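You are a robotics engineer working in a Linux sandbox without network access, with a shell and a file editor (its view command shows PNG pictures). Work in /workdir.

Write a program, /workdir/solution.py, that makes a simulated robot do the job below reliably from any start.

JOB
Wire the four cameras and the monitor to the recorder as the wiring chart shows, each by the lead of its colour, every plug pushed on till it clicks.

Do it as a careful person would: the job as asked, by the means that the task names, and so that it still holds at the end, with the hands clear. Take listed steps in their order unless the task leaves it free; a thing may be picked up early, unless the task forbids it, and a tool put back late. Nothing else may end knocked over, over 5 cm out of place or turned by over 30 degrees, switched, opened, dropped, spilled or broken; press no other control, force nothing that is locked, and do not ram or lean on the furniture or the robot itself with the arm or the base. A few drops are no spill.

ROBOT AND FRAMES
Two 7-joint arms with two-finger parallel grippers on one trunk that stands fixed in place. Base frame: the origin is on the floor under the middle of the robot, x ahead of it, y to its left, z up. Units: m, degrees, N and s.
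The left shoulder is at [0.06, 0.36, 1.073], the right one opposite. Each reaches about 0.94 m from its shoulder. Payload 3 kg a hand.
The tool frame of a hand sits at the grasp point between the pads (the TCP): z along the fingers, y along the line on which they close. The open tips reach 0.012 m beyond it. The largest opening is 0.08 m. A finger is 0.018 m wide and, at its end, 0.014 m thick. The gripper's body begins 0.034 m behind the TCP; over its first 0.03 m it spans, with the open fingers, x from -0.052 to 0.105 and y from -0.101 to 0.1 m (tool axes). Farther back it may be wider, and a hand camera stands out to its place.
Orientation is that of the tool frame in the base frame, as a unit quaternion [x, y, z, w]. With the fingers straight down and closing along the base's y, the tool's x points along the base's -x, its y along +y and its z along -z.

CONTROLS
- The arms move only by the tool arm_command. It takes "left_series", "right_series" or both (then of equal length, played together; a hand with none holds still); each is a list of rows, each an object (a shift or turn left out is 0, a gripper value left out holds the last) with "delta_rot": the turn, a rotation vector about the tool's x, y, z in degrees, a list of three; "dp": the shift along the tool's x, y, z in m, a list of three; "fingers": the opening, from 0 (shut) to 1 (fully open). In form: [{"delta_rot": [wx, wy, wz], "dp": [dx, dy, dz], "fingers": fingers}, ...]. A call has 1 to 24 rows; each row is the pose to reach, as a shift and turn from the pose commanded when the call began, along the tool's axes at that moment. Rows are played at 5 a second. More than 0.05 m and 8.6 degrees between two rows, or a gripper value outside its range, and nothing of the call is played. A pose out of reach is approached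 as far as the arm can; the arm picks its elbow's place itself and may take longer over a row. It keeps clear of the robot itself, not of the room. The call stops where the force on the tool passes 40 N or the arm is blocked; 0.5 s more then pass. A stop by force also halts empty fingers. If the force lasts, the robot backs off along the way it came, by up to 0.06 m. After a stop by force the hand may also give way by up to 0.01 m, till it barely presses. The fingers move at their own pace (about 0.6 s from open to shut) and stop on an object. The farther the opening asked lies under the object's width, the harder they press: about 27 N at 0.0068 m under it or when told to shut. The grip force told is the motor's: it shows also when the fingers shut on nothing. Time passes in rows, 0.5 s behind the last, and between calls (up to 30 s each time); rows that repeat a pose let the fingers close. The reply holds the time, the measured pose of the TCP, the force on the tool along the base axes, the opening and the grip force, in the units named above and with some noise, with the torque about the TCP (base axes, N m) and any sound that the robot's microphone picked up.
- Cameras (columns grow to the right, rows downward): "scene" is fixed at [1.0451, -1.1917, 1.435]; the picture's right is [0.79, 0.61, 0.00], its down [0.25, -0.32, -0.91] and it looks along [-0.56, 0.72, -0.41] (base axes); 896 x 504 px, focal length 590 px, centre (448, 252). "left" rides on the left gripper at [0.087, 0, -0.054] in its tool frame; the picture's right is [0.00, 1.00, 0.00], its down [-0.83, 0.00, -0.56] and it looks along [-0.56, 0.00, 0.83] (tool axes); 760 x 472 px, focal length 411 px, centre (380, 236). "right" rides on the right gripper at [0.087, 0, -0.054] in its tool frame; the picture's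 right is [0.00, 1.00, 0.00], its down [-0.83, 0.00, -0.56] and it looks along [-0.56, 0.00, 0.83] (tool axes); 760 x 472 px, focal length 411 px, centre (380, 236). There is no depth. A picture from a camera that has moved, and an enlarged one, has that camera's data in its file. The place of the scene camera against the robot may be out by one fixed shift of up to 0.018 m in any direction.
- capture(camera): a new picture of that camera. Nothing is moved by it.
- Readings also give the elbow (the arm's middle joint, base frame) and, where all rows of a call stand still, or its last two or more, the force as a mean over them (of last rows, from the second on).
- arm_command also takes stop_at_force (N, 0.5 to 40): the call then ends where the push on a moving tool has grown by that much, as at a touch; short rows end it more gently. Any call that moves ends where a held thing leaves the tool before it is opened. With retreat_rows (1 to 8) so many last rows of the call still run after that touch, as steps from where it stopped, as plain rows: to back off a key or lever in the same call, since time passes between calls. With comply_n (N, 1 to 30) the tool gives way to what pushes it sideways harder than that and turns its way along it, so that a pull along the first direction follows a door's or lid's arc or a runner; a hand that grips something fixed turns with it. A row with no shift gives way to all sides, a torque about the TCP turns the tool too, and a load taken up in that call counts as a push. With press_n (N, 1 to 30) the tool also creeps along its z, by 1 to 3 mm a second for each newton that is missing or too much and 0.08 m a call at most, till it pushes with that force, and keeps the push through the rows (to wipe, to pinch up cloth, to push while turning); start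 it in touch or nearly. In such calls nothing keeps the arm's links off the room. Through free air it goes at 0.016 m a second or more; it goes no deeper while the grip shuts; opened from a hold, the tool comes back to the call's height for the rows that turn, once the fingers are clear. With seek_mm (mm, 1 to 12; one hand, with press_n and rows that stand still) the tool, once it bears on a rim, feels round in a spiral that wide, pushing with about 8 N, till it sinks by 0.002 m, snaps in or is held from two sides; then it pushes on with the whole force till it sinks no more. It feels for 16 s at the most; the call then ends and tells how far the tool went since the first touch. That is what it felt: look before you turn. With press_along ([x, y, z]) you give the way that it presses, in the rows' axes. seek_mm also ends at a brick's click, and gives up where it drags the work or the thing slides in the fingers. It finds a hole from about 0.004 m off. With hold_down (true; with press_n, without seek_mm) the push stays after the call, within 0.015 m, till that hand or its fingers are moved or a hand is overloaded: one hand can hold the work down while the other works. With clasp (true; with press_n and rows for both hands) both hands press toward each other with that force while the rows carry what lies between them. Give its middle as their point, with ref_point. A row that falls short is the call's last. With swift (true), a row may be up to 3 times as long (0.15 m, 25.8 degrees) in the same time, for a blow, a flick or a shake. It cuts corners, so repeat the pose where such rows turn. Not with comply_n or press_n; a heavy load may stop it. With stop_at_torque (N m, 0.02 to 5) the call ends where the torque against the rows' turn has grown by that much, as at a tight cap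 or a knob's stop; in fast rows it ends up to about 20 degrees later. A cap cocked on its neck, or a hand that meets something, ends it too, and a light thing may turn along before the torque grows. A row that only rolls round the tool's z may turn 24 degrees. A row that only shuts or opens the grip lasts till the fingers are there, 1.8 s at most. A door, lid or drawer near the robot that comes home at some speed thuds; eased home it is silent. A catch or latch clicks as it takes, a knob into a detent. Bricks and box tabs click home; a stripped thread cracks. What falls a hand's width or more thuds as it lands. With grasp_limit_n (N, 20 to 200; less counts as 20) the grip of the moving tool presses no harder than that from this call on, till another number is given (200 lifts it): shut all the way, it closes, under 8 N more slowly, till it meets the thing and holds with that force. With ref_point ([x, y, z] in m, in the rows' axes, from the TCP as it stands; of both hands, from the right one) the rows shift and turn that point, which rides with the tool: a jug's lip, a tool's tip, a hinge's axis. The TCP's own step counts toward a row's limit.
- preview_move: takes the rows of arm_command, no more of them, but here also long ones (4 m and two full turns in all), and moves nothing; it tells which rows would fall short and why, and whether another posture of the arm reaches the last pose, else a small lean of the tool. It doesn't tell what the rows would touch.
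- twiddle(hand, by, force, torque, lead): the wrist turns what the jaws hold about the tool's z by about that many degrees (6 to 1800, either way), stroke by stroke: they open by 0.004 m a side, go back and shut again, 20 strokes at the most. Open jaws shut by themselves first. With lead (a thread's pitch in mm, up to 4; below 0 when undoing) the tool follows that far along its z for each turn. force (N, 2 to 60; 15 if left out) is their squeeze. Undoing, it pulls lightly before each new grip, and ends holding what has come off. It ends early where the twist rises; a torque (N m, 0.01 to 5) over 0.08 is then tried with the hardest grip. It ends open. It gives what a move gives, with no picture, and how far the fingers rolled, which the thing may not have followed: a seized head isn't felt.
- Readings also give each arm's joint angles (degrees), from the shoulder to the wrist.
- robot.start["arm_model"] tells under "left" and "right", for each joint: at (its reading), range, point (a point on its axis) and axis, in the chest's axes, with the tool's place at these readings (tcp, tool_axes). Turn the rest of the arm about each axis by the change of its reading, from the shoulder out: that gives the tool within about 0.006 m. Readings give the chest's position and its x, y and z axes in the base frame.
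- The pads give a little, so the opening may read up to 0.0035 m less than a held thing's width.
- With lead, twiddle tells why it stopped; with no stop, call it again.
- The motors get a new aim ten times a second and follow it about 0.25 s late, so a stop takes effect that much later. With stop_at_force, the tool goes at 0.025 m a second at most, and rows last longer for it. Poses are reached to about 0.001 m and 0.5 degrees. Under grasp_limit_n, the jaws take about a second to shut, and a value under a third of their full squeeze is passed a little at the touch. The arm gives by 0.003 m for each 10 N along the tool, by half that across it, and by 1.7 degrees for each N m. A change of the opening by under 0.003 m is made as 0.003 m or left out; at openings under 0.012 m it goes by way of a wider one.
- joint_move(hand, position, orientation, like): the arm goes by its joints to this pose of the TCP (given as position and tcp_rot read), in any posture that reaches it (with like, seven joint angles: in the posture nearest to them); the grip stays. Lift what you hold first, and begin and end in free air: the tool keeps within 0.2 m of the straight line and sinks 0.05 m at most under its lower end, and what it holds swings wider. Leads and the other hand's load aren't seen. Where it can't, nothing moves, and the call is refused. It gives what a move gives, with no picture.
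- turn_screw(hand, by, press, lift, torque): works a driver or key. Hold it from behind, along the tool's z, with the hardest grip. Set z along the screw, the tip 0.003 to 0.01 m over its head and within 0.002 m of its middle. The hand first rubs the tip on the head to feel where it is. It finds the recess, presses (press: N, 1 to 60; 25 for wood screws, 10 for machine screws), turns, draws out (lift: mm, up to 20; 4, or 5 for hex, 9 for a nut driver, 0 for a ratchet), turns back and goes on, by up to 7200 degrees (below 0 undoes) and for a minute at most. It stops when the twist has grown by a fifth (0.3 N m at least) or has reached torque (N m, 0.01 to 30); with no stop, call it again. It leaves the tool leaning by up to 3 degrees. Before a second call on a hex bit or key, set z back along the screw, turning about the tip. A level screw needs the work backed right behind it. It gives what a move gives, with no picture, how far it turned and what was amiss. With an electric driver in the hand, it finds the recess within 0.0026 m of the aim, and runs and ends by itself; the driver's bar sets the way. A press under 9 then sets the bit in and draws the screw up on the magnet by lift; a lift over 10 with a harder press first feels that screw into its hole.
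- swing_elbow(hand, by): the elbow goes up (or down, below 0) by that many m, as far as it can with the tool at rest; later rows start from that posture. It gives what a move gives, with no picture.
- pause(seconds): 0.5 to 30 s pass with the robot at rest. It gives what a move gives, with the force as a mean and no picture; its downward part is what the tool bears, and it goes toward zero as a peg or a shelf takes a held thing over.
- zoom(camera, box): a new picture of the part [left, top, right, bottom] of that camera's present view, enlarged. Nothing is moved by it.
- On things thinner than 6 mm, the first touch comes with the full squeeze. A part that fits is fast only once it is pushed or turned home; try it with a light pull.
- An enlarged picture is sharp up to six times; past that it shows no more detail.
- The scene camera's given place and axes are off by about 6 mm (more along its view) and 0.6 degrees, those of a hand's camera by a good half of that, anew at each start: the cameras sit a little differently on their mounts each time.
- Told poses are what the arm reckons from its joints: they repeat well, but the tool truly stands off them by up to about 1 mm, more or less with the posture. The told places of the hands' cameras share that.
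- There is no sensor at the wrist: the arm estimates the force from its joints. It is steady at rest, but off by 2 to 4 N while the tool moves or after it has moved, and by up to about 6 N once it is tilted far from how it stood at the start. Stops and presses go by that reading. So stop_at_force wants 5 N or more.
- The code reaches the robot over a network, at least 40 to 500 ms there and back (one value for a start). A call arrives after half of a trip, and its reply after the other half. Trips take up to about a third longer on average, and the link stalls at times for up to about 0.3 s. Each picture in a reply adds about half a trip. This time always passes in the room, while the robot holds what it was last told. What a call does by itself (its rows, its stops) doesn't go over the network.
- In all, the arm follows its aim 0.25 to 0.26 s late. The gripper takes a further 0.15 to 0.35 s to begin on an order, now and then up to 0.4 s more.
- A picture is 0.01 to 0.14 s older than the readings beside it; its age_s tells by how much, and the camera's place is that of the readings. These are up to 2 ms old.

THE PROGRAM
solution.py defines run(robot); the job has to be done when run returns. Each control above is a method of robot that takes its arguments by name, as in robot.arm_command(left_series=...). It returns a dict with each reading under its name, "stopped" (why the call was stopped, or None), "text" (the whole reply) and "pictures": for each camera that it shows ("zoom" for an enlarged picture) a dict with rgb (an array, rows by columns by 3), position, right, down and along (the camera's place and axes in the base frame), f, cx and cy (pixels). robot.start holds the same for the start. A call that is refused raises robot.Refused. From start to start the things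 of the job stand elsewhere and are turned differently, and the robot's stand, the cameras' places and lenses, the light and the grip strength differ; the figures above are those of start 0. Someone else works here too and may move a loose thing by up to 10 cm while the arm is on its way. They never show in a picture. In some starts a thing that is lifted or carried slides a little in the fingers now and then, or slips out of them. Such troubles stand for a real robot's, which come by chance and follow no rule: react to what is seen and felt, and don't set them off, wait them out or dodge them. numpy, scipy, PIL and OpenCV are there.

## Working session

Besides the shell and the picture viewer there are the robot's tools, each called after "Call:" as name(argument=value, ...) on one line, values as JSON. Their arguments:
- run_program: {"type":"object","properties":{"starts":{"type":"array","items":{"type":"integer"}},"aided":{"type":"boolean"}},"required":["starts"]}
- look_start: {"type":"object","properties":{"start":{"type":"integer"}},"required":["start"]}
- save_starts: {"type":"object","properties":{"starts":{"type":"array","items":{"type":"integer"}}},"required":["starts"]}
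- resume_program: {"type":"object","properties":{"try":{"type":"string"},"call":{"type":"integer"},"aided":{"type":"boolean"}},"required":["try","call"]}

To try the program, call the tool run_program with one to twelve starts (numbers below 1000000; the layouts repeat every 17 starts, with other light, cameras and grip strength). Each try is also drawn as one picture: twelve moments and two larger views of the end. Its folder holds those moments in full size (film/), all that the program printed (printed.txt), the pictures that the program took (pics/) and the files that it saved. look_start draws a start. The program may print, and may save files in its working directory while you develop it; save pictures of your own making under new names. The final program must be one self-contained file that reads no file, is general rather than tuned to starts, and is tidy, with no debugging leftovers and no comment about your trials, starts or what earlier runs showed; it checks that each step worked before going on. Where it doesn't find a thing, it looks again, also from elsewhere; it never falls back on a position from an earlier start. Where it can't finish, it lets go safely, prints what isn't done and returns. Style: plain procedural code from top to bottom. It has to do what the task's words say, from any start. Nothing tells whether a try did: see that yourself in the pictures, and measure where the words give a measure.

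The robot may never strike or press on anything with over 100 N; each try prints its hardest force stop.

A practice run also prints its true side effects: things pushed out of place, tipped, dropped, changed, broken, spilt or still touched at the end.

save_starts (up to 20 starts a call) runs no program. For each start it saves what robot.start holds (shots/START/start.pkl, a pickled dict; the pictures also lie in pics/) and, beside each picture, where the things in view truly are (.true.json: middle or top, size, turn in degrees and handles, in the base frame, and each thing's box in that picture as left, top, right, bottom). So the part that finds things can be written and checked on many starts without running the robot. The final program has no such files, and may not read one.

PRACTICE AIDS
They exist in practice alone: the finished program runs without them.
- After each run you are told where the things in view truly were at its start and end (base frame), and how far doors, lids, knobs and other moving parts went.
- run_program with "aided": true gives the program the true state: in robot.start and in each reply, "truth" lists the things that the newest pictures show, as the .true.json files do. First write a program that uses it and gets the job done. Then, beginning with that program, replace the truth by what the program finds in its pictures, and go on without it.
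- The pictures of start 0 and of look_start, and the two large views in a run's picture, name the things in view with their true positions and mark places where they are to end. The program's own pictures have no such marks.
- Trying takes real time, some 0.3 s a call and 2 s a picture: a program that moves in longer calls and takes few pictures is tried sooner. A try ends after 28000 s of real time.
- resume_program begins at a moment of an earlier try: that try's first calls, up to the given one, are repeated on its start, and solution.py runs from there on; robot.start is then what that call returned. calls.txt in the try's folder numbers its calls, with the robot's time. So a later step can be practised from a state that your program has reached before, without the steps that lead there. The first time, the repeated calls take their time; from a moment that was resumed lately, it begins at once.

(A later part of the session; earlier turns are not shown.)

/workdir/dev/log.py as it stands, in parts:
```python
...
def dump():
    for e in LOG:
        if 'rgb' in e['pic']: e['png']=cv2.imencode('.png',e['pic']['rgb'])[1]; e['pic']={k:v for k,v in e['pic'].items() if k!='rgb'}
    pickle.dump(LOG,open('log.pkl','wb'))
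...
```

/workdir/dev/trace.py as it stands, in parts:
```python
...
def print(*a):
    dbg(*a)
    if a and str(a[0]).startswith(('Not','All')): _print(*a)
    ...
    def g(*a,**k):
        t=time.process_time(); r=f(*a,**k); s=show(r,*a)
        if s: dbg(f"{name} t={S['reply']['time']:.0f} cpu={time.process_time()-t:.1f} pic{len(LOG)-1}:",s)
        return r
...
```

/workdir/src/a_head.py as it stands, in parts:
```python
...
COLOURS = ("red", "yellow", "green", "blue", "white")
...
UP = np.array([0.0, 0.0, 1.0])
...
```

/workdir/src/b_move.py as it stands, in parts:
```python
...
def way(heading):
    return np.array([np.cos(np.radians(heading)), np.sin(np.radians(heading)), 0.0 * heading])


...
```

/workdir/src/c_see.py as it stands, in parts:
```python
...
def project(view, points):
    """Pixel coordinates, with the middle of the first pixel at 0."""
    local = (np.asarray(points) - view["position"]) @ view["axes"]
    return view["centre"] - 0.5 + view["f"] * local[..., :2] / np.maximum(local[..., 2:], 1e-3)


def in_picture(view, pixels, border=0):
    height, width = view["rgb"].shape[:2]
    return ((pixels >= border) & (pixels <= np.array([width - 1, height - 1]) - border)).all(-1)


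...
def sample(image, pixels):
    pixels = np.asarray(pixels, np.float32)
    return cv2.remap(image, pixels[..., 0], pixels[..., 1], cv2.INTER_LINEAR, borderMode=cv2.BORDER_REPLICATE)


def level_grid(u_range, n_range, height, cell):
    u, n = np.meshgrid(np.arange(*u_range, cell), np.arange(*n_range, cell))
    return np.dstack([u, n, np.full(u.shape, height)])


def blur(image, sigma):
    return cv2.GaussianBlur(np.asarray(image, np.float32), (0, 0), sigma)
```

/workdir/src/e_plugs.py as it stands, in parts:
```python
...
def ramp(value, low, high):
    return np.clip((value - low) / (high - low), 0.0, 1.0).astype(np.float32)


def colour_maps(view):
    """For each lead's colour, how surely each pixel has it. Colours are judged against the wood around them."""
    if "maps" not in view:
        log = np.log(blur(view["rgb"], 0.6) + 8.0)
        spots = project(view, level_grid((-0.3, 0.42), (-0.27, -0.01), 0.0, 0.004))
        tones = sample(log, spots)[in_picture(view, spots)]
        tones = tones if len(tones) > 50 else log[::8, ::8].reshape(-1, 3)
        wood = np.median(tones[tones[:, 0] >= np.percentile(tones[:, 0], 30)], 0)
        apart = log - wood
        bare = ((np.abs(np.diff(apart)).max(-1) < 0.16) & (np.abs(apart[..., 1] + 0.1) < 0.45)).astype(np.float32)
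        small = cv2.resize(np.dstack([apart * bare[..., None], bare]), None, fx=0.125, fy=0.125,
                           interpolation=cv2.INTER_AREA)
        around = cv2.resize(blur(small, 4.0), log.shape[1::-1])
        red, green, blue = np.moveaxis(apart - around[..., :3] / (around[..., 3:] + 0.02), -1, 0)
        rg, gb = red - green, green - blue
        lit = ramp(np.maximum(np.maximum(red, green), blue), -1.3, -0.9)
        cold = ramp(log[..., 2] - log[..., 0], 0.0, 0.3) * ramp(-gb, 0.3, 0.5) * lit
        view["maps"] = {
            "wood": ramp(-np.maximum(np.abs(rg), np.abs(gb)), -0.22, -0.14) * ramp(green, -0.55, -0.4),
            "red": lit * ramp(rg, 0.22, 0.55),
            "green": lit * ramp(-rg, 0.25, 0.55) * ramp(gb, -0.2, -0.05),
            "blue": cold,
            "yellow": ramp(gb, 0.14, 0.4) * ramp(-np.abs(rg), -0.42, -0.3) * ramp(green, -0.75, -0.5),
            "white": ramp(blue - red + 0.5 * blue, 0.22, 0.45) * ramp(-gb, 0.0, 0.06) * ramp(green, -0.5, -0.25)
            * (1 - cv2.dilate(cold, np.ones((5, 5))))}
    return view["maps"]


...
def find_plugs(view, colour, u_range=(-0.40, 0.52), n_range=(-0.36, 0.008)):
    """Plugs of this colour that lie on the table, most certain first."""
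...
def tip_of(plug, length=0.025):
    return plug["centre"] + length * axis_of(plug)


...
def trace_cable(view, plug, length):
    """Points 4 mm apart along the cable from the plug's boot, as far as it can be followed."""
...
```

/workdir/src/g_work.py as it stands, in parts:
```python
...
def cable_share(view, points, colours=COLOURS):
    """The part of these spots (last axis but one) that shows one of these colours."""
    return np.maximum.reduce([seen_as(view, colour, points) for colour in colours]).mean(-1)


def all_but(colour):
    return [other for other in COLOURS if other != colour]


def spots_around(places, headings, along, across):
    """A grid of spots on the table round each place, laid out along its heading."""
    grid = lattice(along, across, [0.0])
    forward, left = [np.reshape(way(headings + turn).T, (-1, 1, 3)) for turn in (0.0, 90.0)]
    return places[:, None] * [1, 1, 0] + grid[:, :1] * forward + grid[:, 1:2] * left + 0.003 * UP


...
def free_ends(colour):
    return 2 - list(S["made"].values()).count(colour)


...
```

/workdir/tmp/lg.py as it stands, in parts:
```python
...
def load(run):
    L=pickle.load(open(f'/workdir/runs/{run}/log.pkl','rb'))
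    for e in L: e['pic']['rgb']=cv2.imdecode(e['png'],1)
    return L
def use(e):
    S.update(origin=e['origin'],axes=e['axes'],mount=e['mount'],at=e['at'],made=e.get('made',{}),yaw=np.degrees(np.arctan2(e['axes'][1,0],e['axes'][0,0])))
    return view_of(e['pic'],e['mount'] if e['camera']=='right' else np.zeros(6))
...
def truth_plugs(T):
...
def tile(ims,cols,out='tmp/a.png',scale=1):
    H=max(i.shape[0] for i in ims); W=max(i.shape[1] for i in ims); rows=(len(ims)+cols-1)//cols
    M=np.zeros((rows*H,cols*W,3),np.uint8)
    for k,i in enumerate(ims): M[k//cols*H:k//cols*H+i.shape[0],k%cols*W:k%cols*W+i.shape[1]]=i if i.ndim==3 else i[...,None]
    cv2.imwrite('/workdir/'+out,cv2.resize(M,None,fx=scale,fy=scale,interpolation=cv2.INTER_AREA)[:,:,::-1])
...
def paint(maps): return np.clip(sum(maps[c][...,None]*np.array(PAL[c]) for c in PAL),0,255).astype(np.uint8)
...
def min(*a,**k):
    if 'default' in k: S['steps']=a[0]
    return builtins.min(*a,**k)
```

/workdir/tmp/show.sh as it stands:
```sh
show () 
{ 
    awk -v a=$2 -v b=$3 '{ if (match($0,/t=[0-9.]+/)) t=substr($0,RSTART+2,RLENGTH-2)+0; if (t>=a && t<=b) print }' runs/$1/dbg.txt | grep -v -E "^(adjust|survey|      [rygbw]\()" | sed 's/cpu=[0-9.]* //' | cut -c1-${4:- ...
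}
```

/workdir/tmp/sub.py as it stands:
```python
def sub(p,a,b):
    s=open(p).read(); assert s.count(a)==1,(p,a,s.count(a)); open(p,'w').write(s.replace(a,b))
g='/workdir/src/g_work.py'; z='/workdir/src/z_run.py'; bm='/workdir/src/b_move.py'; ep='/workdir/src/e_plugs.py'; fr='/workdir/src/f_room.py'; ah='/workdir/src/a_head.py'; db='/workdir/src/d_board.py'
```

View /workdir/tmp/a.png

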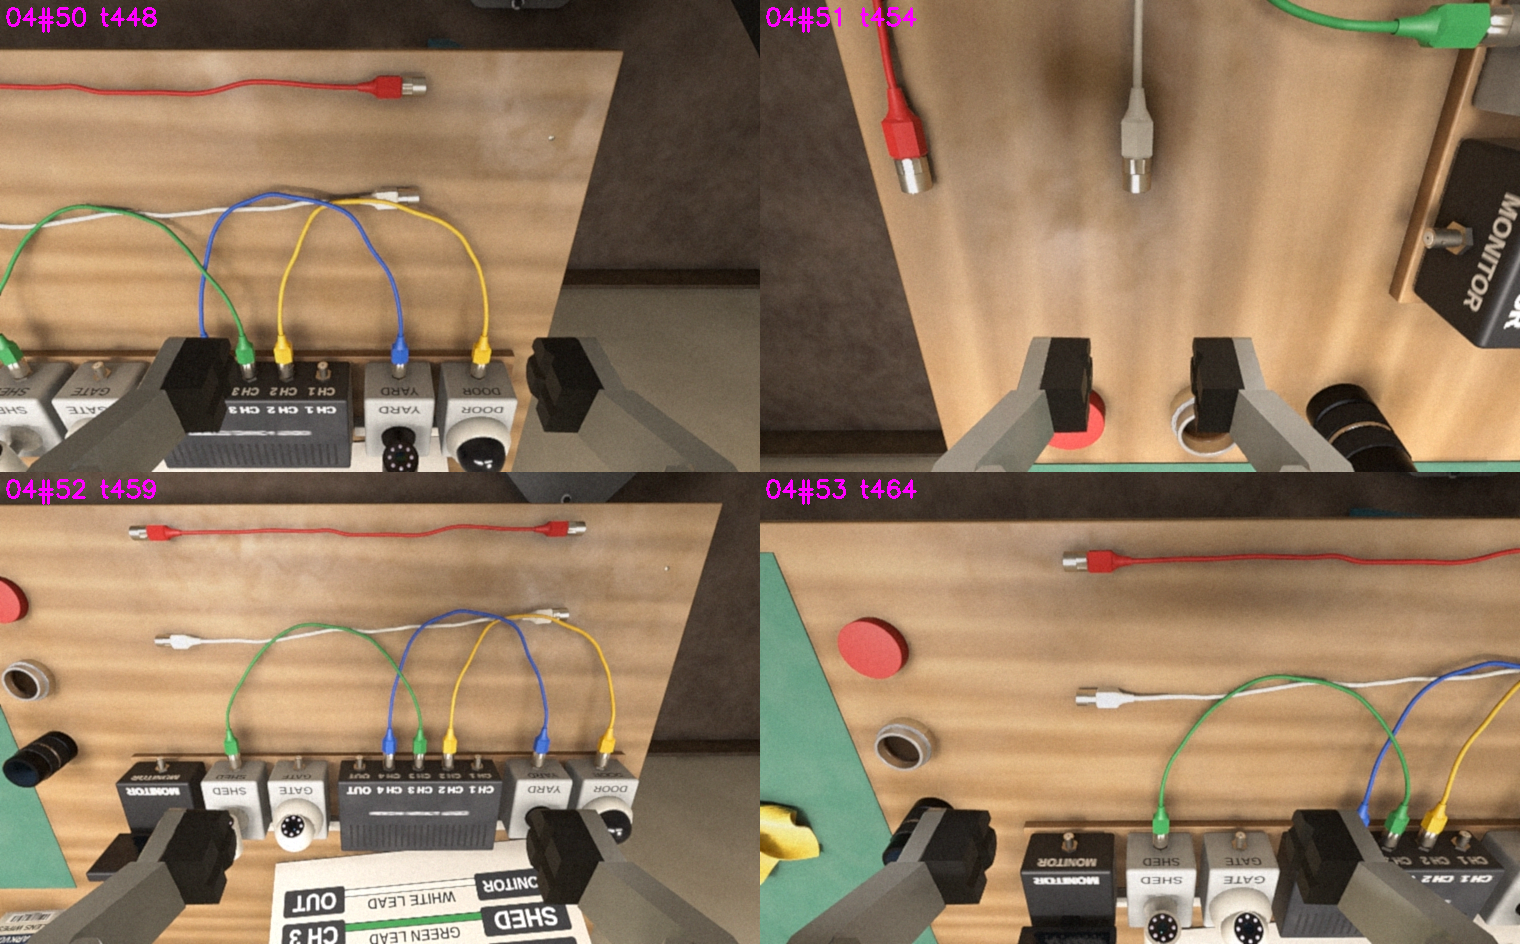

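```bash
cd /workdir && . tmp/show.sh; show 017_start104 445 470 230; python - <<'E'
exec(open('/workdir/tmp/lg.py').read())
np.set_printoptions(suppress=True,linewidth=200,precision=2)
L=load('017_start104')
v=use(L[51]); m=colour_maps(v)
print(find_plugs(v,'white',(0.15,0.41),(-0.27,0.0)))
rgb=v['rgb']
for (x,y) in ((377,135),(377,100),(377,40),(345,135),(410,135),(440,135),(320,80),(377,230),(500,200),(250,200)):
    c=blur(rgb,1.5)[y,x]; l=np.log(c+8); print((x,y),c,'rg %.2f gb %.2f'%(l[0]-l[1],l[1]-l[2]),'white %.2f wood %.2f'%(m['white'][y,x],m['wood'][y,x]))
tile([rgb,paint(m)],2)
E
```

```text
choose_step t=448 pic50: =========== take white(0.282,-0.141)>MONITOR LAY:16.6 hd0 [-0.02 -0.12]
      alt take red(-0.139,-0.259)>CH 1:25.8 take white(0.282,-0.141)>OUT LAY:27.3 take red(0.281,-0.257)>GATE LAY:27.8 take red(-0.139,-0.259)>GATE LAY:28.1
look_closely t=454 pic51: None
grasp t=454 pic51: None
choose_step t=468 pic54: =========== take white(0.283,-0.141)>MONITOR LAY:19.6 hd0 [-0.02 -0.13]
      alt take red(-0.139,-0.259)>CH 1:25.8 take red(0.281,-0.257)>GATE LAY:27.8 take red(-0.139,-0.259)>GATE LAY:28.1 take red(0.281,-0.257)>CH 1 LAY:28.5
[]
(377, 135) [168.27 154.85 136.04] rg 0.08 gb 0.12 white 0.41 wood 1.00
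(377, 100) [159.68 146.81 128.66] rg 0.08 gb 0.12 white 0.55 wood 1.00
(377, 40) [170.09 156.53 137.47] rg 0.08 gb 0.12 white 1.00 wood 1.00
(345, 135) [130.36 104.7   79.94] rg 0.21 gb 0.25 white 0.00 wood 1.00
(410, 135) [121.26  93.81  68.01] rg 0.24 gb 0.29 white 0.00 wood 1.00
(440, 135) [167.38 136.35 104.28] rg 0.19 gb 0.25 white 0.00 wood 1.00
(320, 80) [96.21 70.71 44.17] rg 0.28 gb 0.41 white 0.00 wood 1.00
(377, 230) [173.7  144.59 118.25] rg 0.17 gb 0.19 white 0.00 wood 1.00
(500, 200) [190.21 150.91 111.11] rg 0.22 gb 0.29 white 0.00 wood 1.00
(250, 200) [173.98 142.06 110.8 ] rg 0.19 gb 0.23 white 0.00 wood 1.00
```

View /workdir/tmp/a.png

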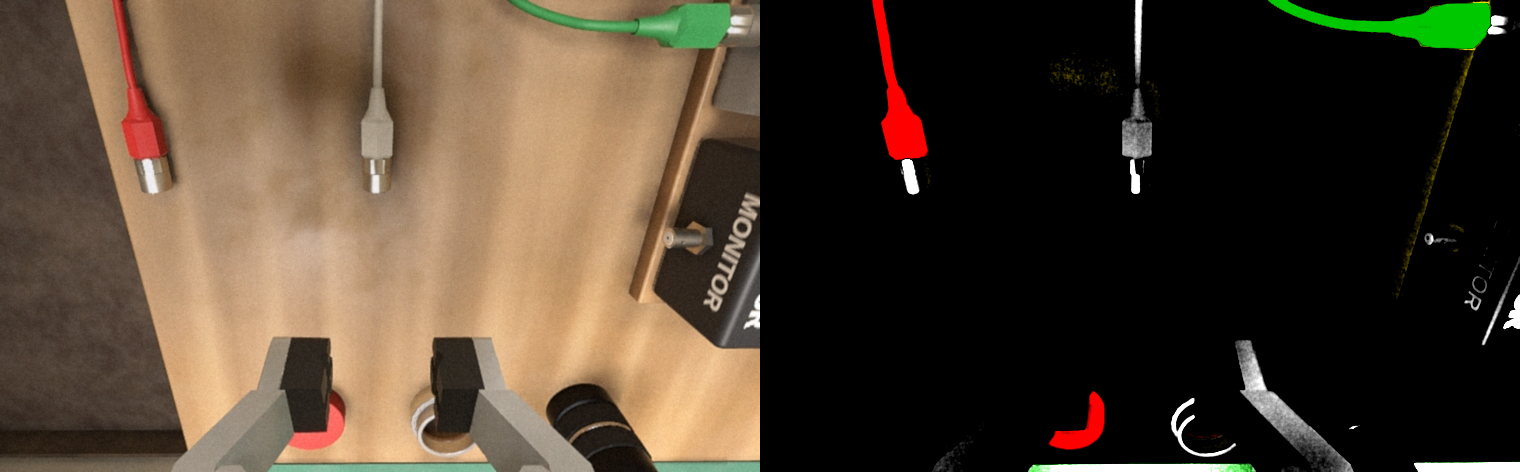

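```bash
cd /workdir && cat > tmp/wcol.py <<'E'
exec(open('/workdir/tmp/lg.py').read())
import os
out=[]
for d in sorted(glob.glob('/workdir/runs/01[2-9]_*/log.pkl')):
    run=d.split('/')[-2]; L=load(run); seen=0
    for k,e in enumerate(L):
        if e['camera']!='right' or e.get('origin') is None: continue
        ws=[r for p,r,s in e.get('fits',[]) if r['colour']=='white' and r['match']>0.3 and r['centre'][2]<0.02]
        if run=='017_start104' and k==51:
            ws=[r for p,r,s in L[50].get('fits',[])+L[49].get('fits',[])+L[48].get('fits',[]) if r['colour']=='white' and r['centre'][0]>0.2][:1]
        if run=='017_start104' and k>55: continue
        tag=e['tag'].split('/')[0]
        if tag=='survey':
            seen+=1
            if seen%4!=1: continue
        if ws: out.append(dict(run=run,k=k,tag=tag,e={x:e[x] for x in('pic','origin','axes','mount','at','made','camera')},ws=ws))
pickle.dump(out,open('/workdir/tmp/white.pkl','wb'))
import collections; print(collections.Counter(o['tag'] for o in out))
E
python tmp/wcol.py; ls -la tmp/white.pkl; nproc
```

```text
Counter({'look_down_on': 154, 'survey': 87, 'grasp': 54})
-rw-r--r-- 1 agent agent 317705025 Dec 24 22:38 tmp/white.pkl
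2
```

```bash
cd /workdir && cat > tmp/wev.py <<'E'
exec(open('/workdir/tmp/lg.py').read())
np.set_printoptions(suppress=True,linewidth=200,precision=2)
W=pickle.load(open('/workdir/tmp/white.pkl','rb'))
def base(view):
    log = np.log(blur(view["rgb"], 0.6) + 8.0)
    spots = project(view, level_grid((-0.3, 0.42), (-0.27, -0.01), 0.0, 0.004))
    tones = sample(log, spots)[in_picture(view, spots)]
    tones = tones if len(tones) > 50 else log[::8, ::8].reshape(-1, 3)
    wood = np.median(tones[tones[:, 0] >= np.percentile(tones[:, 0], 30)], 0)
    return log,wood
def against(apart,bare,sig=4.0):
    bare=bare.astype(np.float32)
    small = cv2.resize(np.dstack([apart * bare[..., None], bare]), None, fx=0.125, fy=0.125, interpolation=cv2.INTER_AREA)
    around = cv2.resize(blur(small, sig), apart.shape[1::-1])
    return apart - around[..., :3] / (around[..., 3:] + 0.02)
def v0(view):
    log,wood=base(view); apart=log-wood
    r=against(apart,(np.abs(np.diff(apart)).max(-1) < 0.16) & (np.abs(apart[..., 1] + 0.1) < 0.45))
    return r,wood
def v1(view):
    log,wood=base(view); apart=log-wood
    bare=(np.abs(np.diff(apart)).max(-1) < 0.16) & (np.abs(apart[..., 1] + 0.1) < 0.45)
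    r=against(apart,bare)
    w=1.5*r[...,2]-r[...,0]
    r=against(apart,bare&(w<0.18),2.5)
    return r,wood
def feats(o,fn):
    v=use(o['e']); r,wood=fn(v); res=[]
    m=colour_maps(v)
    for p in o['ws']:
        body=np.array([tip_of(p,a)+b*way(p['heading']+90)+0.005*UP for a in np.arange(-0.009,0.004,0.002) for b in (-0.004,-0.002,0,0.002,0.004)])
        px=project(v,body)
        if not in_picture(v,px,3).all(): continue
        B=sample(r,px[None])[0]
        ring=np.array([tip_of(p,a)+b*way(p['heading']+90)-0.008*UP for a in np.arange(-0.04,0.05,0.002) for b in np.r_[0.016:0.045:0.002,-0.016:-0.045:-0.002]])
        ring=ring[(ring[:,1]<0.005)&(ring[:,1]>-0.27)]
        q=project(v,ring); q=q[in_picture(v,q,2)&(q[:,1]<335)]
        anyc=cv2.dilate(np.maximum.reduce([m[c] for c in COLOURS[:4]]),np.ones((9,9)))
        q=q[sample(anyc,q[None])[0]<0.3]
        R=sample(r,q[None])[0] if len(q)>30 else np.zeros((1,3))
        res.append((B,R,wood))
    return res
if __name__=='__main__':
    F={}
    for name,fn in (('v0',v0),('v1',v1)):
        F[name]=[(o['run'],o['k'],o['tag'],f) for o in W for f in feats(o,fn)]
    pickle.dump(F,open('/workdir/tmp/wf.pkl','wb'))
    for name in F:
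        print(name)
        for run in sorted({x[0] for x in F[name]}):
            X=[x for x in F[name] if x[0]==run]
            w=lambda A:1.5*A[:,2]-A[:,0]
            b=np.array([np.median(w(x[3][0])) for x in X]); g=np.array([np.percentile(w(x[3][1]),95) for x in X])
            k=b.argmin(); B=np.median(X[k][3][0],0)
            print(run,len(X),'body min %.2f med %.2f'%(b.min(),np.median(b)),'bg95 med %.2f max %.2f'%(np.median(g),g.max()),'sat %.2f'%np.median([x[3][2][0]-x[3][2][2] for x in X]),X[k][1:3],B)
E
python tmp/wev.py
```

```text
Traceback (most recent call last):
  File "/workdir/tmp/wev.py", line 46, in <module>
    F[name]=[(o['run'],o['k'],o['tag'],f) for o in W for f in feats(o,fn)]
                                                              ~~~~~^^^^^^
  File "/workdir/tmp/wev.py", line 39, in feats
    q=q[sample(anyc,q[None])[0]<0.3]
        ~~~~~~^^^^^^^^^^^^^^
  File "<string>", line 206, in sample
cv2.error: OpenCV(4.12.0) /io/opencv/modules/imgproc/src/imgwarp.cpp:1703: error: (-215:Assertion failed) !_map1.empty() in function 'remap'
```

```bash
cd /workdir && sed -i 's/        q=q\[sample(anyc,q\[None\])\[0\]<0.3\]/        q=q[sample(anyc,q[None])[0]<0.3] if len(q) else q/' tmp/wev.py && python tmp/wev.py
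```

```text
v0
012_start24 15 body min 0.48 med 0.55 bg95 med 0.09 max 0.10 sat 0.45 (31, 'look_down_on') [0.23 0.31 0.47]
012_start28 14 body min 0.52 med 0.70 bg95 med 0.08 max 0.10 sat 0.57 (48, 'look_down_on') [0.3  0.42 0.55]
013_start26 16 body min 0.51 med 0.67 bg95 med 0.07 max 0.12 sat 0.56 (16, 'look_down_on') [0.07 0.2  0.39]
013_start34 20 body min 0.44 med 0.60 bg95 med 0.09 max 0.12 sat 0.39 (54, 'survey') [0.26 0.37 0.47]
013_start35 14 body min 0.54 med 0.61 bg95 med 0.09 max 0.11 sat 0.54 (47, 'look_down_on') [0.34 0.47 0.58]
013_start36 12 body min 0.41 med 0.59 bg95 med 0.08 max 0.13 sat 0.51 (51, 'look_down_on') [0.24 0.34 0.44]
014_start25 9 body min 0.61 med 0.71 bg95 med 0.08 max 0.10 sat 0.53 (11, 'look_down_on') [0.36 0.5  0.65]
014_start27 17 body min 0.48 med 0.61 bg95 med 0.08 max 0.10 sat 0.45 (45, 'look_down_on') [0.3  0.42 0.52]
014_start37 29 body min 0.41 med 0.67 bg95 med 0.08 max 0.12 sat 0.78 (28, 'look_down_on') [0.01 0.13 0.29]
014_start38 17 body min 0.56 med 0.68 bg95 med 0.08 max 0.76 sat 0.67 (50, 'look_down_on') [0.26 0.4  0.54]
014_start39 20 body min 0.48 med 0.71 bg95 med 0.07 max 0.23 sat 0.52 (10, 'survey') [0.02 0.12 0.33]
014_start40 12 body min 0.57 med 0.65 bg95 med 0.07 max 0.13 sat 0.59 (13, 'look_down_on') [0.24 0.36 0.54]
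015_start29 14 body min 0.46 med 0.66 bg95 med 0.08 max 0.12 sat 0.60 (49, 'look_down_on') [0.25 0.38 0.48]
015_start30 15 body min 0.40 med 0.71 bg95 med 0.08 max 0.12 sat 0.58 (47, 'grasp') [-0.04  0.09  0.23]
015_start31 16 body min 0.53 med 0.63 bg95 med 0.08 max 0.11 sat 0.52 (46, 'look_down_on') [0.31 0.43 0.56]
015_start32 11 body min 0.48 med 0.63 bg95 med 0.09 max 0.14 sat 0.51 (42, 'look_down_on') [0.23 0.35 0.47]
015_start33 11 body min 0.58 med 0.66 bg95 med 0.08 max 0.11 sat 0.58 (41, 'look_down_on') [0.35 0.49 0.62]
015_start54 22 body min 0.42 med 0.60 bg95 med 0.08 max 0.11 sat 0.45 (28, 'look_down_on') [0.1  0.22 0.35]
017_start104 9 body min 0.33 med 0.68 bg95 med 0.08 max 0.13 sat 0.47 (51, 'look_down_on') [0.12 0.22 0.3 ]
017_start106 16 body min 0.44 med 0.59 bg95 med 0.08 max 0.75 sat 0.45 (16, 'look_down_on') [0.05 0.16 0.33]
017_start107 17 body min 0.54 med 0.76 bg95 med 0.09 max 0.17 sat 0.63 (20, 'look_down_on') [0.22 0.34 0.5 ]
017_start108 15 body min 0.53 med 0.65 bg95 med 0.08 max 0.10 sat 0.56 (49, 'look_down_on') [0.28 0.4  0.54]
017_start109 18 body min 0.56 med 0.71 bg95 med 0.08 max 0.12 sat 0.57 (43, 'look_down_on') [0.14 0.28 0.46]
017_start110 6 body min 0.55 med 0.67 bg95 med 0.08 max 0.10 sat 0.53 (11, 'look_down_on') [0.3  0.43 0.56]
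017_start111 15 body min 0.57 med 0.61 bg95 med 0.08 max 0.87 sat 0.52 (50, 'look_down_on') [0.31 0.47 0.59]
017_start112 15 body min 0.51 med 0.63 bg95 med 0.07 max 0.12 sat 0.64 (11, 'look_down_on') [0.21 0.32 0.48]
v1
012_start24 15 body min 0.49 med 0.63 bg95 med 0.07 max 0.08 sat 0.45 (56, 'look_down_on') [0.33 0.44 0.55]
012_start28 14 body min 0.55 med 0.71 bg95 med 0.07 max 0.09 sat 0.57 (48, 'look_down_on') [0.34 0.48 0.59]
013_start26 16 body min 0.55 med 0.69 bg95 med 0.07 max 0.09 sat 0.56 (16, 'look_down_on') [0.06 0.2  0.41]
013_start34 20 body min 0.46 med 0.61 bg95 med 0.07 max 0.12 sat 0.39 (54, 'survey') [0.3  0.41 0.51]
013_start35 14 body min 0.57 med 0.67 bg95 med 0.08 max 0.09 sat 0.54 (52, 'look_down_on') [0.33 0.46 0.59]
013_start36 12 body min 0.40 med 0.61 bg95 med 0.07 max 0.12 sat 0.51 (16, 'look_down_on') [0.2  0.28 0.4 ]
014_start25 9 body min 0.63 med 0.73 bg95 med 0.06 max 0.10 sat 0.53 (11, 'look_down_on') [0.42 0.56 0.7 ]
014_start27 17 body min 0.51 med 0.61 bg95 med 0.07 max 0.10 sat 0.45 (10, 'survey') [0.3  0.42 0.54]
014_start37 29 body min 0.43 med 0.68 bg95 med 0.07 max 0.10 sat 0.78 (28, 'look_down_on') [0.01 0.13 0.29]
014_start38 17 body min 0.57 med 0.72 bg95 med 0.07 max 0.80 sat 0.67 (50, 'look_down_on') [0.31 0.45 0.59]
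014_start39 20 body min 0.50 med 0.73 bg95 med 0.07 max 0.25 sat 0.52 (10, 'survey') [0.02 0.14 0.35]
014_start40 12 body min 0.59 med 0.67 bg95 med 0.07 max 0.10 sat 0.59 (25, 'survey') [0.31 0.45 0.6 ]
015_start29 14 body min 0.56 med 0.67 bg95 med 0.07 max 0.11 sat 0.60 (49, 'look_down_on') [0.34 0.48 0.59]
015_start30 15 body min 0.46 med 0.76 bg95 med 0.06 max 0.11 sat 0.58 (47, 'grasp') [0.01 0.15 0.31]
015_start31 16 body min 0.57 med 0.66 bg95 med 0.07 max 0.11 sat 0.52 (23, 'look_down_on') [0.17 0.31 0.49]
015_start32 11 body min 0.54 med 0.64 bg95 med 0.07 max 0.13 sat 0.51 (42, 'look_down_on') [0.3  0.43 0.55]
015_start33 11 body min 0.60 med 0.67 bg95 med 0.07 max 0.09 sat 0.58 (41, 'look_down_on') [0.39 0.53 0.66]
015_start54 22 body min 0.53 med 0.60 bg95 med 0.07 max 0.09 sat 0.45 (28, 'look_down_on') [0.17 0.31 0.47]
017_start104 9 body min 0.45 med 0.66 bg95 med 0.08 max 0.12 sat 0.47 (30, 'look_down_on') [0.07 0.19 0.34]
017_start106 16 body min 0.45 med 0.60 bg95 med 0.06 max 0.78 sat 0.45 (16, 'look_down_on') [0.05 0.17 0.35]
017_start107 17 body min 0.62 med 0.77 bg95 med 0.07 max 0.16 sat 0.63 (20, 'look_down_on') [0.26 0.4  0.59]
017_start108 15 body min 0.57 med 0.66 bg95 med 0.08 max 0.10 sat 0.56 (23, 'survey') [0.27 0.41 0.56]
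017_start109 18 body min 0.60 med 0.74 bg95 med 0.06 max 0.10 sat 0.57 (53, 'look_down_on') [0.32 0.48 0.62]
017_start110 6 body min 0.58 med 0.68 bg95 med 0.06 max 0.08 sat 0.53 (11, 'look_down_on') [0.36 0.49 0.63]
017_start111 15 body min 0.60 med 0.64 bg95 med 0.07 max 0.90 sat 0.52 (55, 'look_down_on') [0.4  0.53 0.66]
017_start112 15 body min 0.52 med 0.66 bg95 med 0.06 max 0.09 sat 0.64 (10, 'survey') [0.3  0.43 0.55]
```

```bash
cd /workdir && cp -r src tmp/src_017 && python - <<'E'
exec(open('tmp/sub.py').read())
sub(ep,'''        bare = ((np.abs(np.diff(apart)).max(-1) < 0.16) & (np.abs(apart[..., 1] + 0.1) < 0.45)).astype(np.float32)
        small = cv2.resize(np.dstack([apart * bare[..., None], bare]), None, fx=0.125, fy=0.125,
                           interpolation=cv2.INTER_AREA)
        around = cv2.resize(blur(small, 4.0), log.shape[1::-1])
        red, green, blue = np.moveaxis(apart - around[..., :3] / (around[..., 3:] + 0.02), -1, 0)
''','''        bare = ((np.abs(np.diff(apart)).max(-1) < 0.16) & (np.abs(apart[..., 1] + 0.1) < 0.45)).astype(np.float32)
        for sigma in (4.0, 2.5):  # in the shade a white lead passes for wood at first; the second round leaves it out
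            small = cv2.resize(np.dstack([apart * bare[..., None], bare]), None, fx=0.125, fy=0.125,
                               interpolation=cv2.INTER_AREA)
            around = cv2.resize(blur(small, sigma), log.shape[1::-1])
            red, green, blue = np.moveaxis(apart - around[..., :3] / (around[..., 3:] + 0.02), -1, 0)
            pale = 1.5 * blue - red
            bare *= pale < 0.18
''')
sub(ep,'''ramp(blue - red + 0.5 * blue, 0.22, 0.45)''','''ramp(pale, 0.2, 0.4)''')
E
cat > tmp/reg.py <<'E'
# compare old (tmp/src_017) and new source on logged pictures
import glob,pickle,sys,numpy as np,cv2
def env(d):
    g={}; exec(''.join(open(f).read() for f in sorted(glob.glob(d+'/[a-z]_*.py'))),g); return g
O,N=env('/workdir/tmp/src_017'),env('/workdir/src')
def use(g,e):
    g['S'].update(origin=e['origin'],axes=e['axes'],mount=e['mount'],at=e['at'],made=e.get('made',{}),yaw=np.degrees(np.arctan2(e['axes'][1,0],e['axes'][0,0])))
    return g['view_of'](e['pic'],e['mount'])
part=int(sys.argv[1]); D=[]
for d in sorted(glob.glob('/workdir/runs/01[2-7]_*/log.pkl'))[part::2]:
    run=d.split('/')[-2]; L=pickle.load(open(d,'rb')); ns=0
    for k,e in enumerate(L[:80]):
        if e['camera']!='right' or e.get('origin') is None: continue
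        tags=e['tag'].split('/')
        if tags[0] not in('survey','look_down_on','caught_a_cable') or 'plugs_not_home' in tags: continue
        e['pic']['rgb']=cv2.imdecode(e['png'],1); R=[]
        if tags[0]=='caught_a_cable':
            for g in (O,N):
                v=use(g,e); tips=g['lattice']([0.009], np.arange(-0.017, 0.0175, 0.001), np.arange(-0.004, 0.0085, 0.001))
                R.append(np.array([g['cable_share'](v,g['placed'](e['at'][None],tips)[0],[c]) for c in g['COLOURS']]))
            a,b=[np.sort(r)[-2] for r in R]
            if max(a,b)>0.03: print(run,k,'tips',R[0].round(2),R[1].round(2),flush=True)
            continue
        for g in (O,N):
            v=use(g,e); R.append([p for c in g['COLOURS'] for p in g['find_plugs'](v,c)[:g['free_ends'](c)]]); R[-1].append(v)
        vo,vn=R[0].pop(),R[1].pop()
        for a,b,g,v,name in ((R[0],R[1],O,vo,'lost'),(R[1],R[0],N,vn,'gained')):
            for p in a:
                if not any(q['colour']==p['colour'] and np.linalg.norm(q['centre']-p['centre'])<0.006 and abs(O['wrap'](q['heading']-p['heading']))<30 for q in b):
                    f=g['fit_plug']([v],p,g['LYING'])
                    if f['match']>0.3: print(run,k,tags[0],name,p['colour'],p['centre'].round(3),p['heading'],'s%.2f m%.2f'%(p['score'],f['match']),flush=True)
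        e['pic']['rgb']=None
E
(python tmp/reg.py 0 > tmp/reg0.txt 2>&1 & python tmp/reg.py 1 > tmp/reg1.txt 2>&1; wait); cat tmp/reg0.txt tmp/reg1.txt
```

```text
Still running in the background as job /tmp/bash_jobs.1000/d154b7932872 (pid 5809).
```

```bash
cd /workdir && cat tmp/reg0.txt tmp/reg1.txt | cut -c1-120 | head -100
```

```text
012_start24 14 look_down_on gained white [ 0.324 -0.224  0.008] 135.0 s0.78 m0.57
012_start24 41 look_down_on lost white [ 0.525 -0.129  0.008] 75.0 s0.59 m0.89
012_start24 51 look_down_on lost white [-0.349 -0.252  0.008] 22.5 s0.68 m0.47
012_start24 51 look_down_on gained white [-0.373 -0.258  0.008] 195.0 s0.80 m0.75
014_start37 11 look_down_on lost white [-0.404 -0.107  0.008] 322.5 s0.59 m0.96
014_start37 21 look_down_on lost white [ 0.478 -0.194  0.008] 142.5 s0.58 m0.40
014_start37 21 look_down_on gained white [ 0.462 -0.189  0.008] 157.5 s0.91 m0.76
014_start37 28 look_down_on lost white [ 0.411 -0.215  0.008] 142.5 s0.66 m0.52
014_start37 33 look_down_on lost white [ 0.359 -0.25   0.008] 337.5 s0.77 m0.83
014_start37 33 look_down_on gained white [ 0.4   -0.091  0.008] 0.0 s0.81 m0.82
014_start37 38 look_down_on gained white [-0.37  -0.183  0.008] 15.0 s0.46 m0.30
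014_start37 48 look_down_on lost white [ 0.471 -0.199  0.008] 0.0 s0.67 m0.76
014_start37 57 look_down_on gained white [ 0.244 -0.298  0.008] 112.5 s0.78 m0.54
014_start37 72 look_down_on gained white [-0.141 -0.108  0.008] 330.0 s0.80 m0.89
014_start39 20 look_down_on gained white [-0.259  0.005  0.008] 0.0 s0.63 m0.94
014_start39 33 tips [0.   0.   0.   0.42 0.03] [0.   0.   0.   0.42 0.04]
014_start39 51 look_down_on gained white [ 0.218 -0.193  0.008] 352.5 s0.95 m0.47
014_start39 53 survey lost yellow [-0.04  -0.049  0.008] 307.5 s0.43 m0.54
014_start39 55 look_down_on lost white [-0.406 -0.181  0.008] 172.5 s0.64 m0.98
014_start39 55 look_down_on gained white [-0.396 -0.183  0.008] 337.5 s0.65 m0.94
015_start29 39 look_down_on gained white [ 0.513 -0.059  0.008] 22.5 s0.88 m0.76
015_start29 44 look_down_on gained white [ 0.24  -0.016  0.008] 30.0 s0.88 m0.83
015_start29 49 look_down_on gained white [ 0.331 -0.128  0.008] 217.5 s0.82 m0.70
015_start33 11 look_down_on gained white [-0.269 -0.03   0.008] 157.5 s0.67 m0.38
015_start33 26 look_down_on lost white [-0.266 -0.083  0.008] 7.5 s0.65 m0.73
015_start33 31 look_down_on lost white [ 0.481 -0.129  0.008] 7.5 s0.71 m0.72
015_start33 41 look_down_on lost white [ 0.394 -0.134  0.008] 225.0 s0.55 m0.74
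017_start104 16 look_down_on gained white [0.253 0.001 0.008] 247.5 s0.61 m0.71
017_start104 21 survey gained white [0.478 0.013 0.008] 247.5 s0.73 m0.86
017_start104 28 survey gained white [0.477 0.013 0.008] 225.0 s0.74 m0.87
017_start104 30 look_down_on lost white [0.251 0.003 0.008] 225.0 s0.50 m0.31
017_start104 30 look_down_on gained white [0.258 0.009 0.008] 37.5 s0.77 m0.72
017_start104 35 survey gained white [0.475 0.013 0.008] 240.0 s0.70 m0.85
017_start104 37 look_down_on lost white [ 0.525 -0.185  0.008] 277.5 s0.60 m0.99
017_start104 37 look_down_on lost white [ 0.523 -0.027  0.008] 82.5 s0.59 m0.98
017_start104 37 look_down_on gained white [ 0.523 -0.021  0.008] 82.5 s0.59 m0.99
017_start104 37 look_down_on gained white [ 0.515 -0.085  0.008] 105.0 s0.53 m0.98
017_start104 42 survey gained white [0.476 0.013 0.008] 225.0 s0.69 m0.86
017_start104 49 survey gained white [0.478 0.013 0.008] 225.0 s0.71 m0.88
017_start104 51 look_down_on gained white [ 0.283 -0.141  0.008] 0.0 s1.00 m0.57
017_start104 53 survey gained white [0.48  0.013 0.008] 225.0 s0.69 m0.85
017_start104 55 look_down_on gained white [ 0.283 -0.141  0.008] 0.0 s1.00 m0.58
017_start104 57 survey gained white [0.476 0.013 0.008] 225.0 s0.69 m0.84
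017_start104 59 look_down_on gained white [ 0.282 -0.141  0.008] 0.0 s1.00 m0.61
017_start104 59 look_down_on gained white [ 0.455 -0.055  0.008] 225.0 s0.76 m0.73
017_start104 61 survey gained white [0.478 0.013 0.008] 225.0 s0.73 m0.88
017_start104 63 look_down_on gained white [ 0.282 -0.141  0.008] 0.0 s1.00 m0.65
017_start104 65 survey gained white [0.479 0.013 0.008] 247.5 s0.71 m0.85
017_start104 72 survey gained white [0.481 0.013 0.008] 225.0 s0.74 m0.87
017_start104 79 survey gained white [0.478 0.013 0.008] 225.0 s0.72 m0.87
017_start107 11 survey gained red [ 0.445 -0.195  0.008] 135.0 s0.40 m0.31
017_start107 18 survey lost green [ 0.227 -0.007  0.008] 255.0 s0.40 m0.61
017_start107 18 survey gained green [ 0.231 -0.007  0.008] 292.5 s0.41 m0.59
017_start107 49 look_down_on lost white [0.234 0.007 0.008] 37.5 s0.74 m0.99
017_start107 49 look_down_on gained white [0.228 0.003 0.008] 240.0 s0.74 m0.97
017_start107 54 look_down_on lost white [ 0.419 -0.127  0.008] 0.0 s0.73 m0.86
017_start109 13 look_down_on gained white [ 0.315 -0.265  0.008] 307.5 s0.80 m0.55
017_start109 45 tips [0.   0.34 0.   0.   0.04] [0.   0.34 0.   0.   0.04]
017_start111 11 look_down_on lost white [ 0.523 -0.155  0.008] 82.5 s0.60 m0.99
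017_start111 35 look_down_on gained white [ 0.379 -0.046  0.008] 225.0 s0.66 m0.50
017_start111 40 look_down_on lost white [ 0.521 -0.173  0.008] 82.5 s0.61 m0.89
017_start111 40 look_down_on gained white [ 0.521 -0.033  0.008] 82.5 s0.60 m0.99
017_start111 50 look_down_on lost white [ 0.342 -0.12   0.008] 15.0 s0.73 m0.45
017_start111 50 look_down_on gained white [ 0.359 -0.106  0.008] 232.5 s0.81 m0.89
012_start28 17 look_down_on lost white [ 0.267 -0.043  0.008] 22.5 s0.80 m0.89
013_start34 18 look_down_on gained white [-0.339 -0.116  0.008] 352.5 s0.63 m0.65
013_start34 31 look_down_on lost white [ 0.523 -0.019  0.008] 82.5 s0.60 m0.99
013_start34 31 look_down_on gained white [ 0.523 -0.026  0.008] 82.5 s0.60 m0.99
013_start34 38 look_down_on lost white [0.239 0.007 0.008] 30.0 s0.77 m0.78
013_start34 38 look_down_on gained white [0.227 0.001 0.008] 217.5 s0.78 m0.78
013_start34 57 look_down_on lost white [ 0.479 -0.127  0.008] 15.0 s0.83 m0.83
013_start36 11 look_down_on gained white [ 0.523 -0.137  0.008] 270.0 s0.51 m0.83
013_start36 16 look_down_on lost white [0.211 0.005 0.008] 217.5 s0.75 m0.42
013_start36 16 look_down_on gained white [0.217 0.009 0.008] 217.5 s0.76 m0.54
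014_start27 45 look_down_on lost white [ 0.404 -0.131  0.008] 15.0 s0.84 m0.74
014_start40 13 look_down_on lost white [-0.402 -0.232  0.008] 60.0 s0.60 m0.95
014_start40 13 look_down_on gained white [-0.394 -0.222  0.008] 0.0 s0.64 m0.93
014_start40 39 look_down_on lost white [ 0.466 -0.081  0.008] 7.5 s0.69 m0.87
014_start40 49 look_down_on lost white [ 0.405 -0.098  0.008] 225.0 s0.65 m0.71
015_start30 11 look_down_on gained white [-0.124 -0.271  0.008] 240.0 s0.80 m0.92
015_start30 15 look_down_on lost white [-0.356 -0.073  0.008] 322.5 s0.44 m0.31
015_start30 15 look_down_on gained white [-0.362 -0.236  0.008] 195.0 s0.82 m0.82
015_start30 26 look_down_on gained white [ 0.521 -0.029  0.008] 82.5 s0.60 m0.99
015_start30 28 tips [0.   0.   0.   0.43 0.04] [0.   0.   0.   0.43 0.04]
015_start30 31 look_down_on lost white [ 0.418 -0.185  0.008] 0.0 s0.79 m0.83
015_start30 63 tips [0.   0.37 0.   0.   0.03] [0.   0.37 0.   0.   0.04]
015_start30 68 tips [0.43 0.   0.   0.   0.05] [0.43 0.   0.   0.   0.05]
015_start32 11 look_down_on lost white [ 0.523 -0.223  0.008] 277.5 s0.50 m0.99
015_start32 21 look_down_on gained white [ 0.371 -0.063  0.008] 217.5 s0.61 m0.56
015_start32 32 look_down_on lost white [ 0.486 -0.065  0.008] 232.5 s0.67 m0.85
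015_start32 32 look_down_on gained red [ 0.45  -0.176  0.008] 172.5 s0.59 m0.93
015_start32 42 look_down_on lost white [ 0.348 -0.106  0.008] 15.0 s0.81 m0.69
015_start32 42 look_down_on gained white [ 0.362 -0.099  0.008] 22.5 s0.78 m0.92
015_start54 11 look_down_on lost white [-0.345 -0.265  0.008] 210.0 s0.74 m0.86
015_start54 23 look_down_on lost white [-0.314 -0.163  0.008] 195.0 s0.79 m0.70
015_start54 35 look_down_on lost white [ 0.473 -0.02   0.008] 22.5 s0.81 m0.72
015_start54 35 look_down_on gained white [ 0.464 -0.025  0.008] 217.5 s0.83 m0.70
015_start54 50 look_down_on gained white [ 0.233 -0.188  0.008] 142.5 s0.44 m0.51
017_start106 43 look_down_on lost white [-0.394 -0.105  0.008] 322.5 s0.77 m0.85
017_start106 43 look_down_on gained white [-0.396 -0.262  0.008] 15.0 s0.82 m0.77
```

```bash
cd /workdir && cat > tmp/fp.py <<'E'
exec(open('/workdir/tmp/lg.py').read())
part=int(sys.argv[1]); out=[]
for d in sorted(glob.glob('/workdir/runs/01[2-7]_*/log.pkl'))[part::2]:
    run=d.split('/')[-2]; L=pickle.load(open(d,'rb')); ns=0
    for k,e in enumerate(L[:80]):
        if e['camera']!='right' or e.get('origin') is None: continue
        tags=e['tag'].split('/')
        if tags[0] not in('survey','look_down_on') or 'plugs_not_home' in tags or 'take_off' in tags: continue
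        e['pic']['rgb']=cv2.imdecode(e['png'],1); v=use(e)
        T=truth_plugs(e['truth']) if e.get('truth') else None
        if tags[0]=='survey': rng=()
        else:
            c=v['position']+v['axes'][:,2]*(-v['position'][2]/v['axes'][2,2]); rng=((c[0]-.15,c[0]+.15),(min(c[1],0)-.15,min(c[1]+.15,.008)))
        for col in COLOURS:
            if not free_ends(col): continue
            for rank,p in enumerate(find_plugs(v,col,*rng)[:3]):
                real=None if T is None else any(c==col and np.linalg.norm((P-p['centre'])[:2])<0.012 for c,P,a,t in T)
                cab=trace_cable(v,p,0.08)
                sides=[cable_share(v,spots_around(p['centre'][None],p['heading'],np.arange(-0.04,0.02,0.003),s*np.array([0.014,0.017,0.02])),['wood']+all_but(col))[0] for s in(1,-1)]
                front=cable_share(v,spots_around(p['centre'][None],p['heading'],[0.034,0.037,0.04],np.arange(-0.01,0.011,0.004)),['wood']+all_but(col))[0]
                run_=np.gradient(cab,axis=0) if len(cab)>2 else None
                thin=0 if run_ is None else cable_share(v,spots_around(cab,np.degrees(np.arctan2(run_[:,1],run_[:,0])),[0.0],[-0.008,0.008]),[col]).mean()
                px=project(v,p['centre']).round().astype(int); per=v['f']/np.linalg.norm(p['centre']-v['position'])
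                crop=cv2.resize(cv2.getRectSubPix(v['rgb'],(int(0.11*per),)*2,tuple(map(float,px))),(80,80))
                out.append(dict(run=run,k=k,tag=tags[0],col=col,rank=rank,free=free_ends(col),p=p,real=real,n=len(cab),sides=sides,front=front,thin=thin,crop=crop,px=px))
        e['pic']['rgb']=None
pickle.dump(out,open(f'/workdir/tmp/fp{part}.pkl','wb'))
E
(OMP_NUM_THREADS=1 python tmp/fp.py 0 & OMP_NUM_THREADS=1 python tmp/fp.py 1; wait); ls -la tmp/fp?.pkl
```

```text
-rw-r--r-- 1 agent agent 36461474 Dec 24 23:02 tmp/fp0.pkl
-rw-r--r-- 1 agent agent 29551987 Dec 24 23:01 tmp/fp1.pkl
```

```bash
cd /workdir && python - <<'E'
exec(open('/workdir/tmp/lg.py').read())
np.set_printoptions(suppress=True,linewidth=200,precision=2)
X=pickle.load(open('tmp/fp0.pkl','rb'))+pickle.load(open('tmp/fp1.pkl','rb'))
for tag in ('survey','look_down_on'):
  for white in (True,False):
    for real in (True,False):
        Y=[x for x in X if x['tag']==tag and (x['col']=='white')==white and x['real'] is real]
        if not Y: continue
        q=[1,5,25,50,75,95,99]
        print(tag,'white' if white else 'other',real,len(Y),'in top',sum(x['rank']<x['free'] for x in Y))
        for name,f in (('score',lambda x:x['p']['score']),('n',lambda x:x['n']),('minside',lambda x:builtins.min(x['sides'])),('maxside',lambda x:max(x['sides'])),('front',lambda x:x['front']),('thin',lambda x:x['thin'])):
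            print('    ',name.ljust(8),np.percentile([f(x) for x in Y],q))
Y=[x for x in X if x['tag']=='survey' and x['real'] is False and x['rank']<x['free']]
ims=[]
for x in Y[:96]:
    im=cv2.resize(x['crop'],(120,120)); cv2.putText(im,f"{x['col'][0]}{x['p']['score']:.2f} n{x['n']}",(2,12),0,0.45,(255,0,255),1); cv2.putText(im,f"{x['p']['centre'][0]:.2f},{x['p']['centre'][1]:.2f}",(2,115),0,0.4,(255,0,255),1); ims.append(im)
tile(ims,12)
E
```

```text
survey white True 391 in top 382
     score    [0.52 0.94 1.   1.   1.   1.   1.  ]
     n        [ 6.4 19.5 20.  20.  20.  20.  20. ]
     minside  [0.73 0.88 1.   1.   1.   1.   1.  ]
     maxside  [0.85 0.98 1.   1.   1.   1.   1.  ]
     front    [0.79 0.96 1.   1.   1.   1.   1.  ]
     thin     [0.   0.   0.   0.   0.   0.03 0.28]
survey white False 134 in top 23
     score    [0.4  0.41 0.44 0.51 0.6  0.68 0.71]
     n        [ 1.    1.   15.25 20.   20.   20.   20.  ]
     minside  [0.22 0.25 0.33 0.78 1.   1.   1.  ]
     maxside  [0.8  0.82 0.91 1.   1.   1.   1.  ]
     front    [0.46 0.66 0.82 0.88 1.   1.   1.  ]
     thin     [0.   0.   0.   0.03 0.15 0.38 0.42]
survey other True 1178 in top 1160
     score    [0.43 0.65 0.98 1.   1.   1.   1.  ]
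     n        [ 2. 13. 20. 20. 20. 20. 20.]
     minside  [0.63 0.83 0.96 1.   1.   1.   1.  ]
     maxside  [0.88 0.96 1.   1.   1.   1.   1.  ]
     front    [0.71 0.9  1.   1.   1.   1.   1.  ]
     thin     [0.   0.   0.   0.   0.   0.01 0.05]
survey other False 114 in top 45
     score    [0.4  0.4  0.42 0.44 0.45 0.53 0.67]
     n        [ 1.  1. 13. 20. 20. 20. 20.]
     minside  [0.15 0.16 0.82 0.92 0.95 1.   1.  ]
     maxside  [0.91 0.94 0.97 1.   1.   1.   1.  ]
     front    [0.51 0.69 0.84 0.97 1.   1.   1.  ]
     thin     [0.   0.   0.   0.   0.1  0.56 0.65]
look_down_on white True 103 in top 103
     score    [0.8  0.95 1.   1.   1.   1.   1.  ]
     n        [ 6.   7.1 10.  14.  20.  20.  20. ]
     minside  [0.56 0.93 0.97 1.   1.   1.   1.  ]
     maxside  [0.96 0.99 1.   1.   1.   1.   1.  ]
     front    [0.04 0.75 1.   1.   1.   1.   1.  ]
     thin     [0.   0.   0.   0.   0.   0.05 0.32]
look_down_on white False 127 in top 90
     score    [0.43 0.49 0.6  0.68 0.79 0.85 0.91]
     n        [ 3.  4.  9. 17. 20. 20. 20.]
     minside  [0.   0.   0.   0.03 0.34 0.87 0.96]
     maxside  [0.09 0.22 0.54 0.92 1.   1.   1.  ]
     front    [0.   0.02 0.19 0.95 1.   1.   1.  ]
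     thin     [0.   0.   0.09 0.35 0.57 0.77 0.85]
look_down_on other True 313 in top 313
     score    [0.66 0.9  1.   1.   1.   1.   1.  ]
     n        [ 6.   7.6 10.  12.  20.  20.  20. ]
     minside  [0.4  0.85 0.98 1.   1.   1.   1.  ]
     maxside  [0.97 0.99 1.   1.   1.   1.   1.  ]
     front    [0.17 0.88 1.   1.   1.   1.   1.  ]
     thin     [0.   0.   0.   0.   0.   0.01 0.04]
look_down_on other False 19 in top 18
     score    [0.42 0.42 0.45 0.51 0.56 0.79 0.82]
     n        [ 1.  1.  7. 18. 20. 20. 20.]
     minside  [0.   0.   0.08 0.83 0.92 0.98 0.99]
     maxside  [0.28 0.34 0.96 1.   1.   1.   1.  ]
     front    [0.22 0.22 0.93 1.   1.   1.   1.  ]
     thin     [0.   0.   0.   0.02 0.29 0.58 0.68]
```

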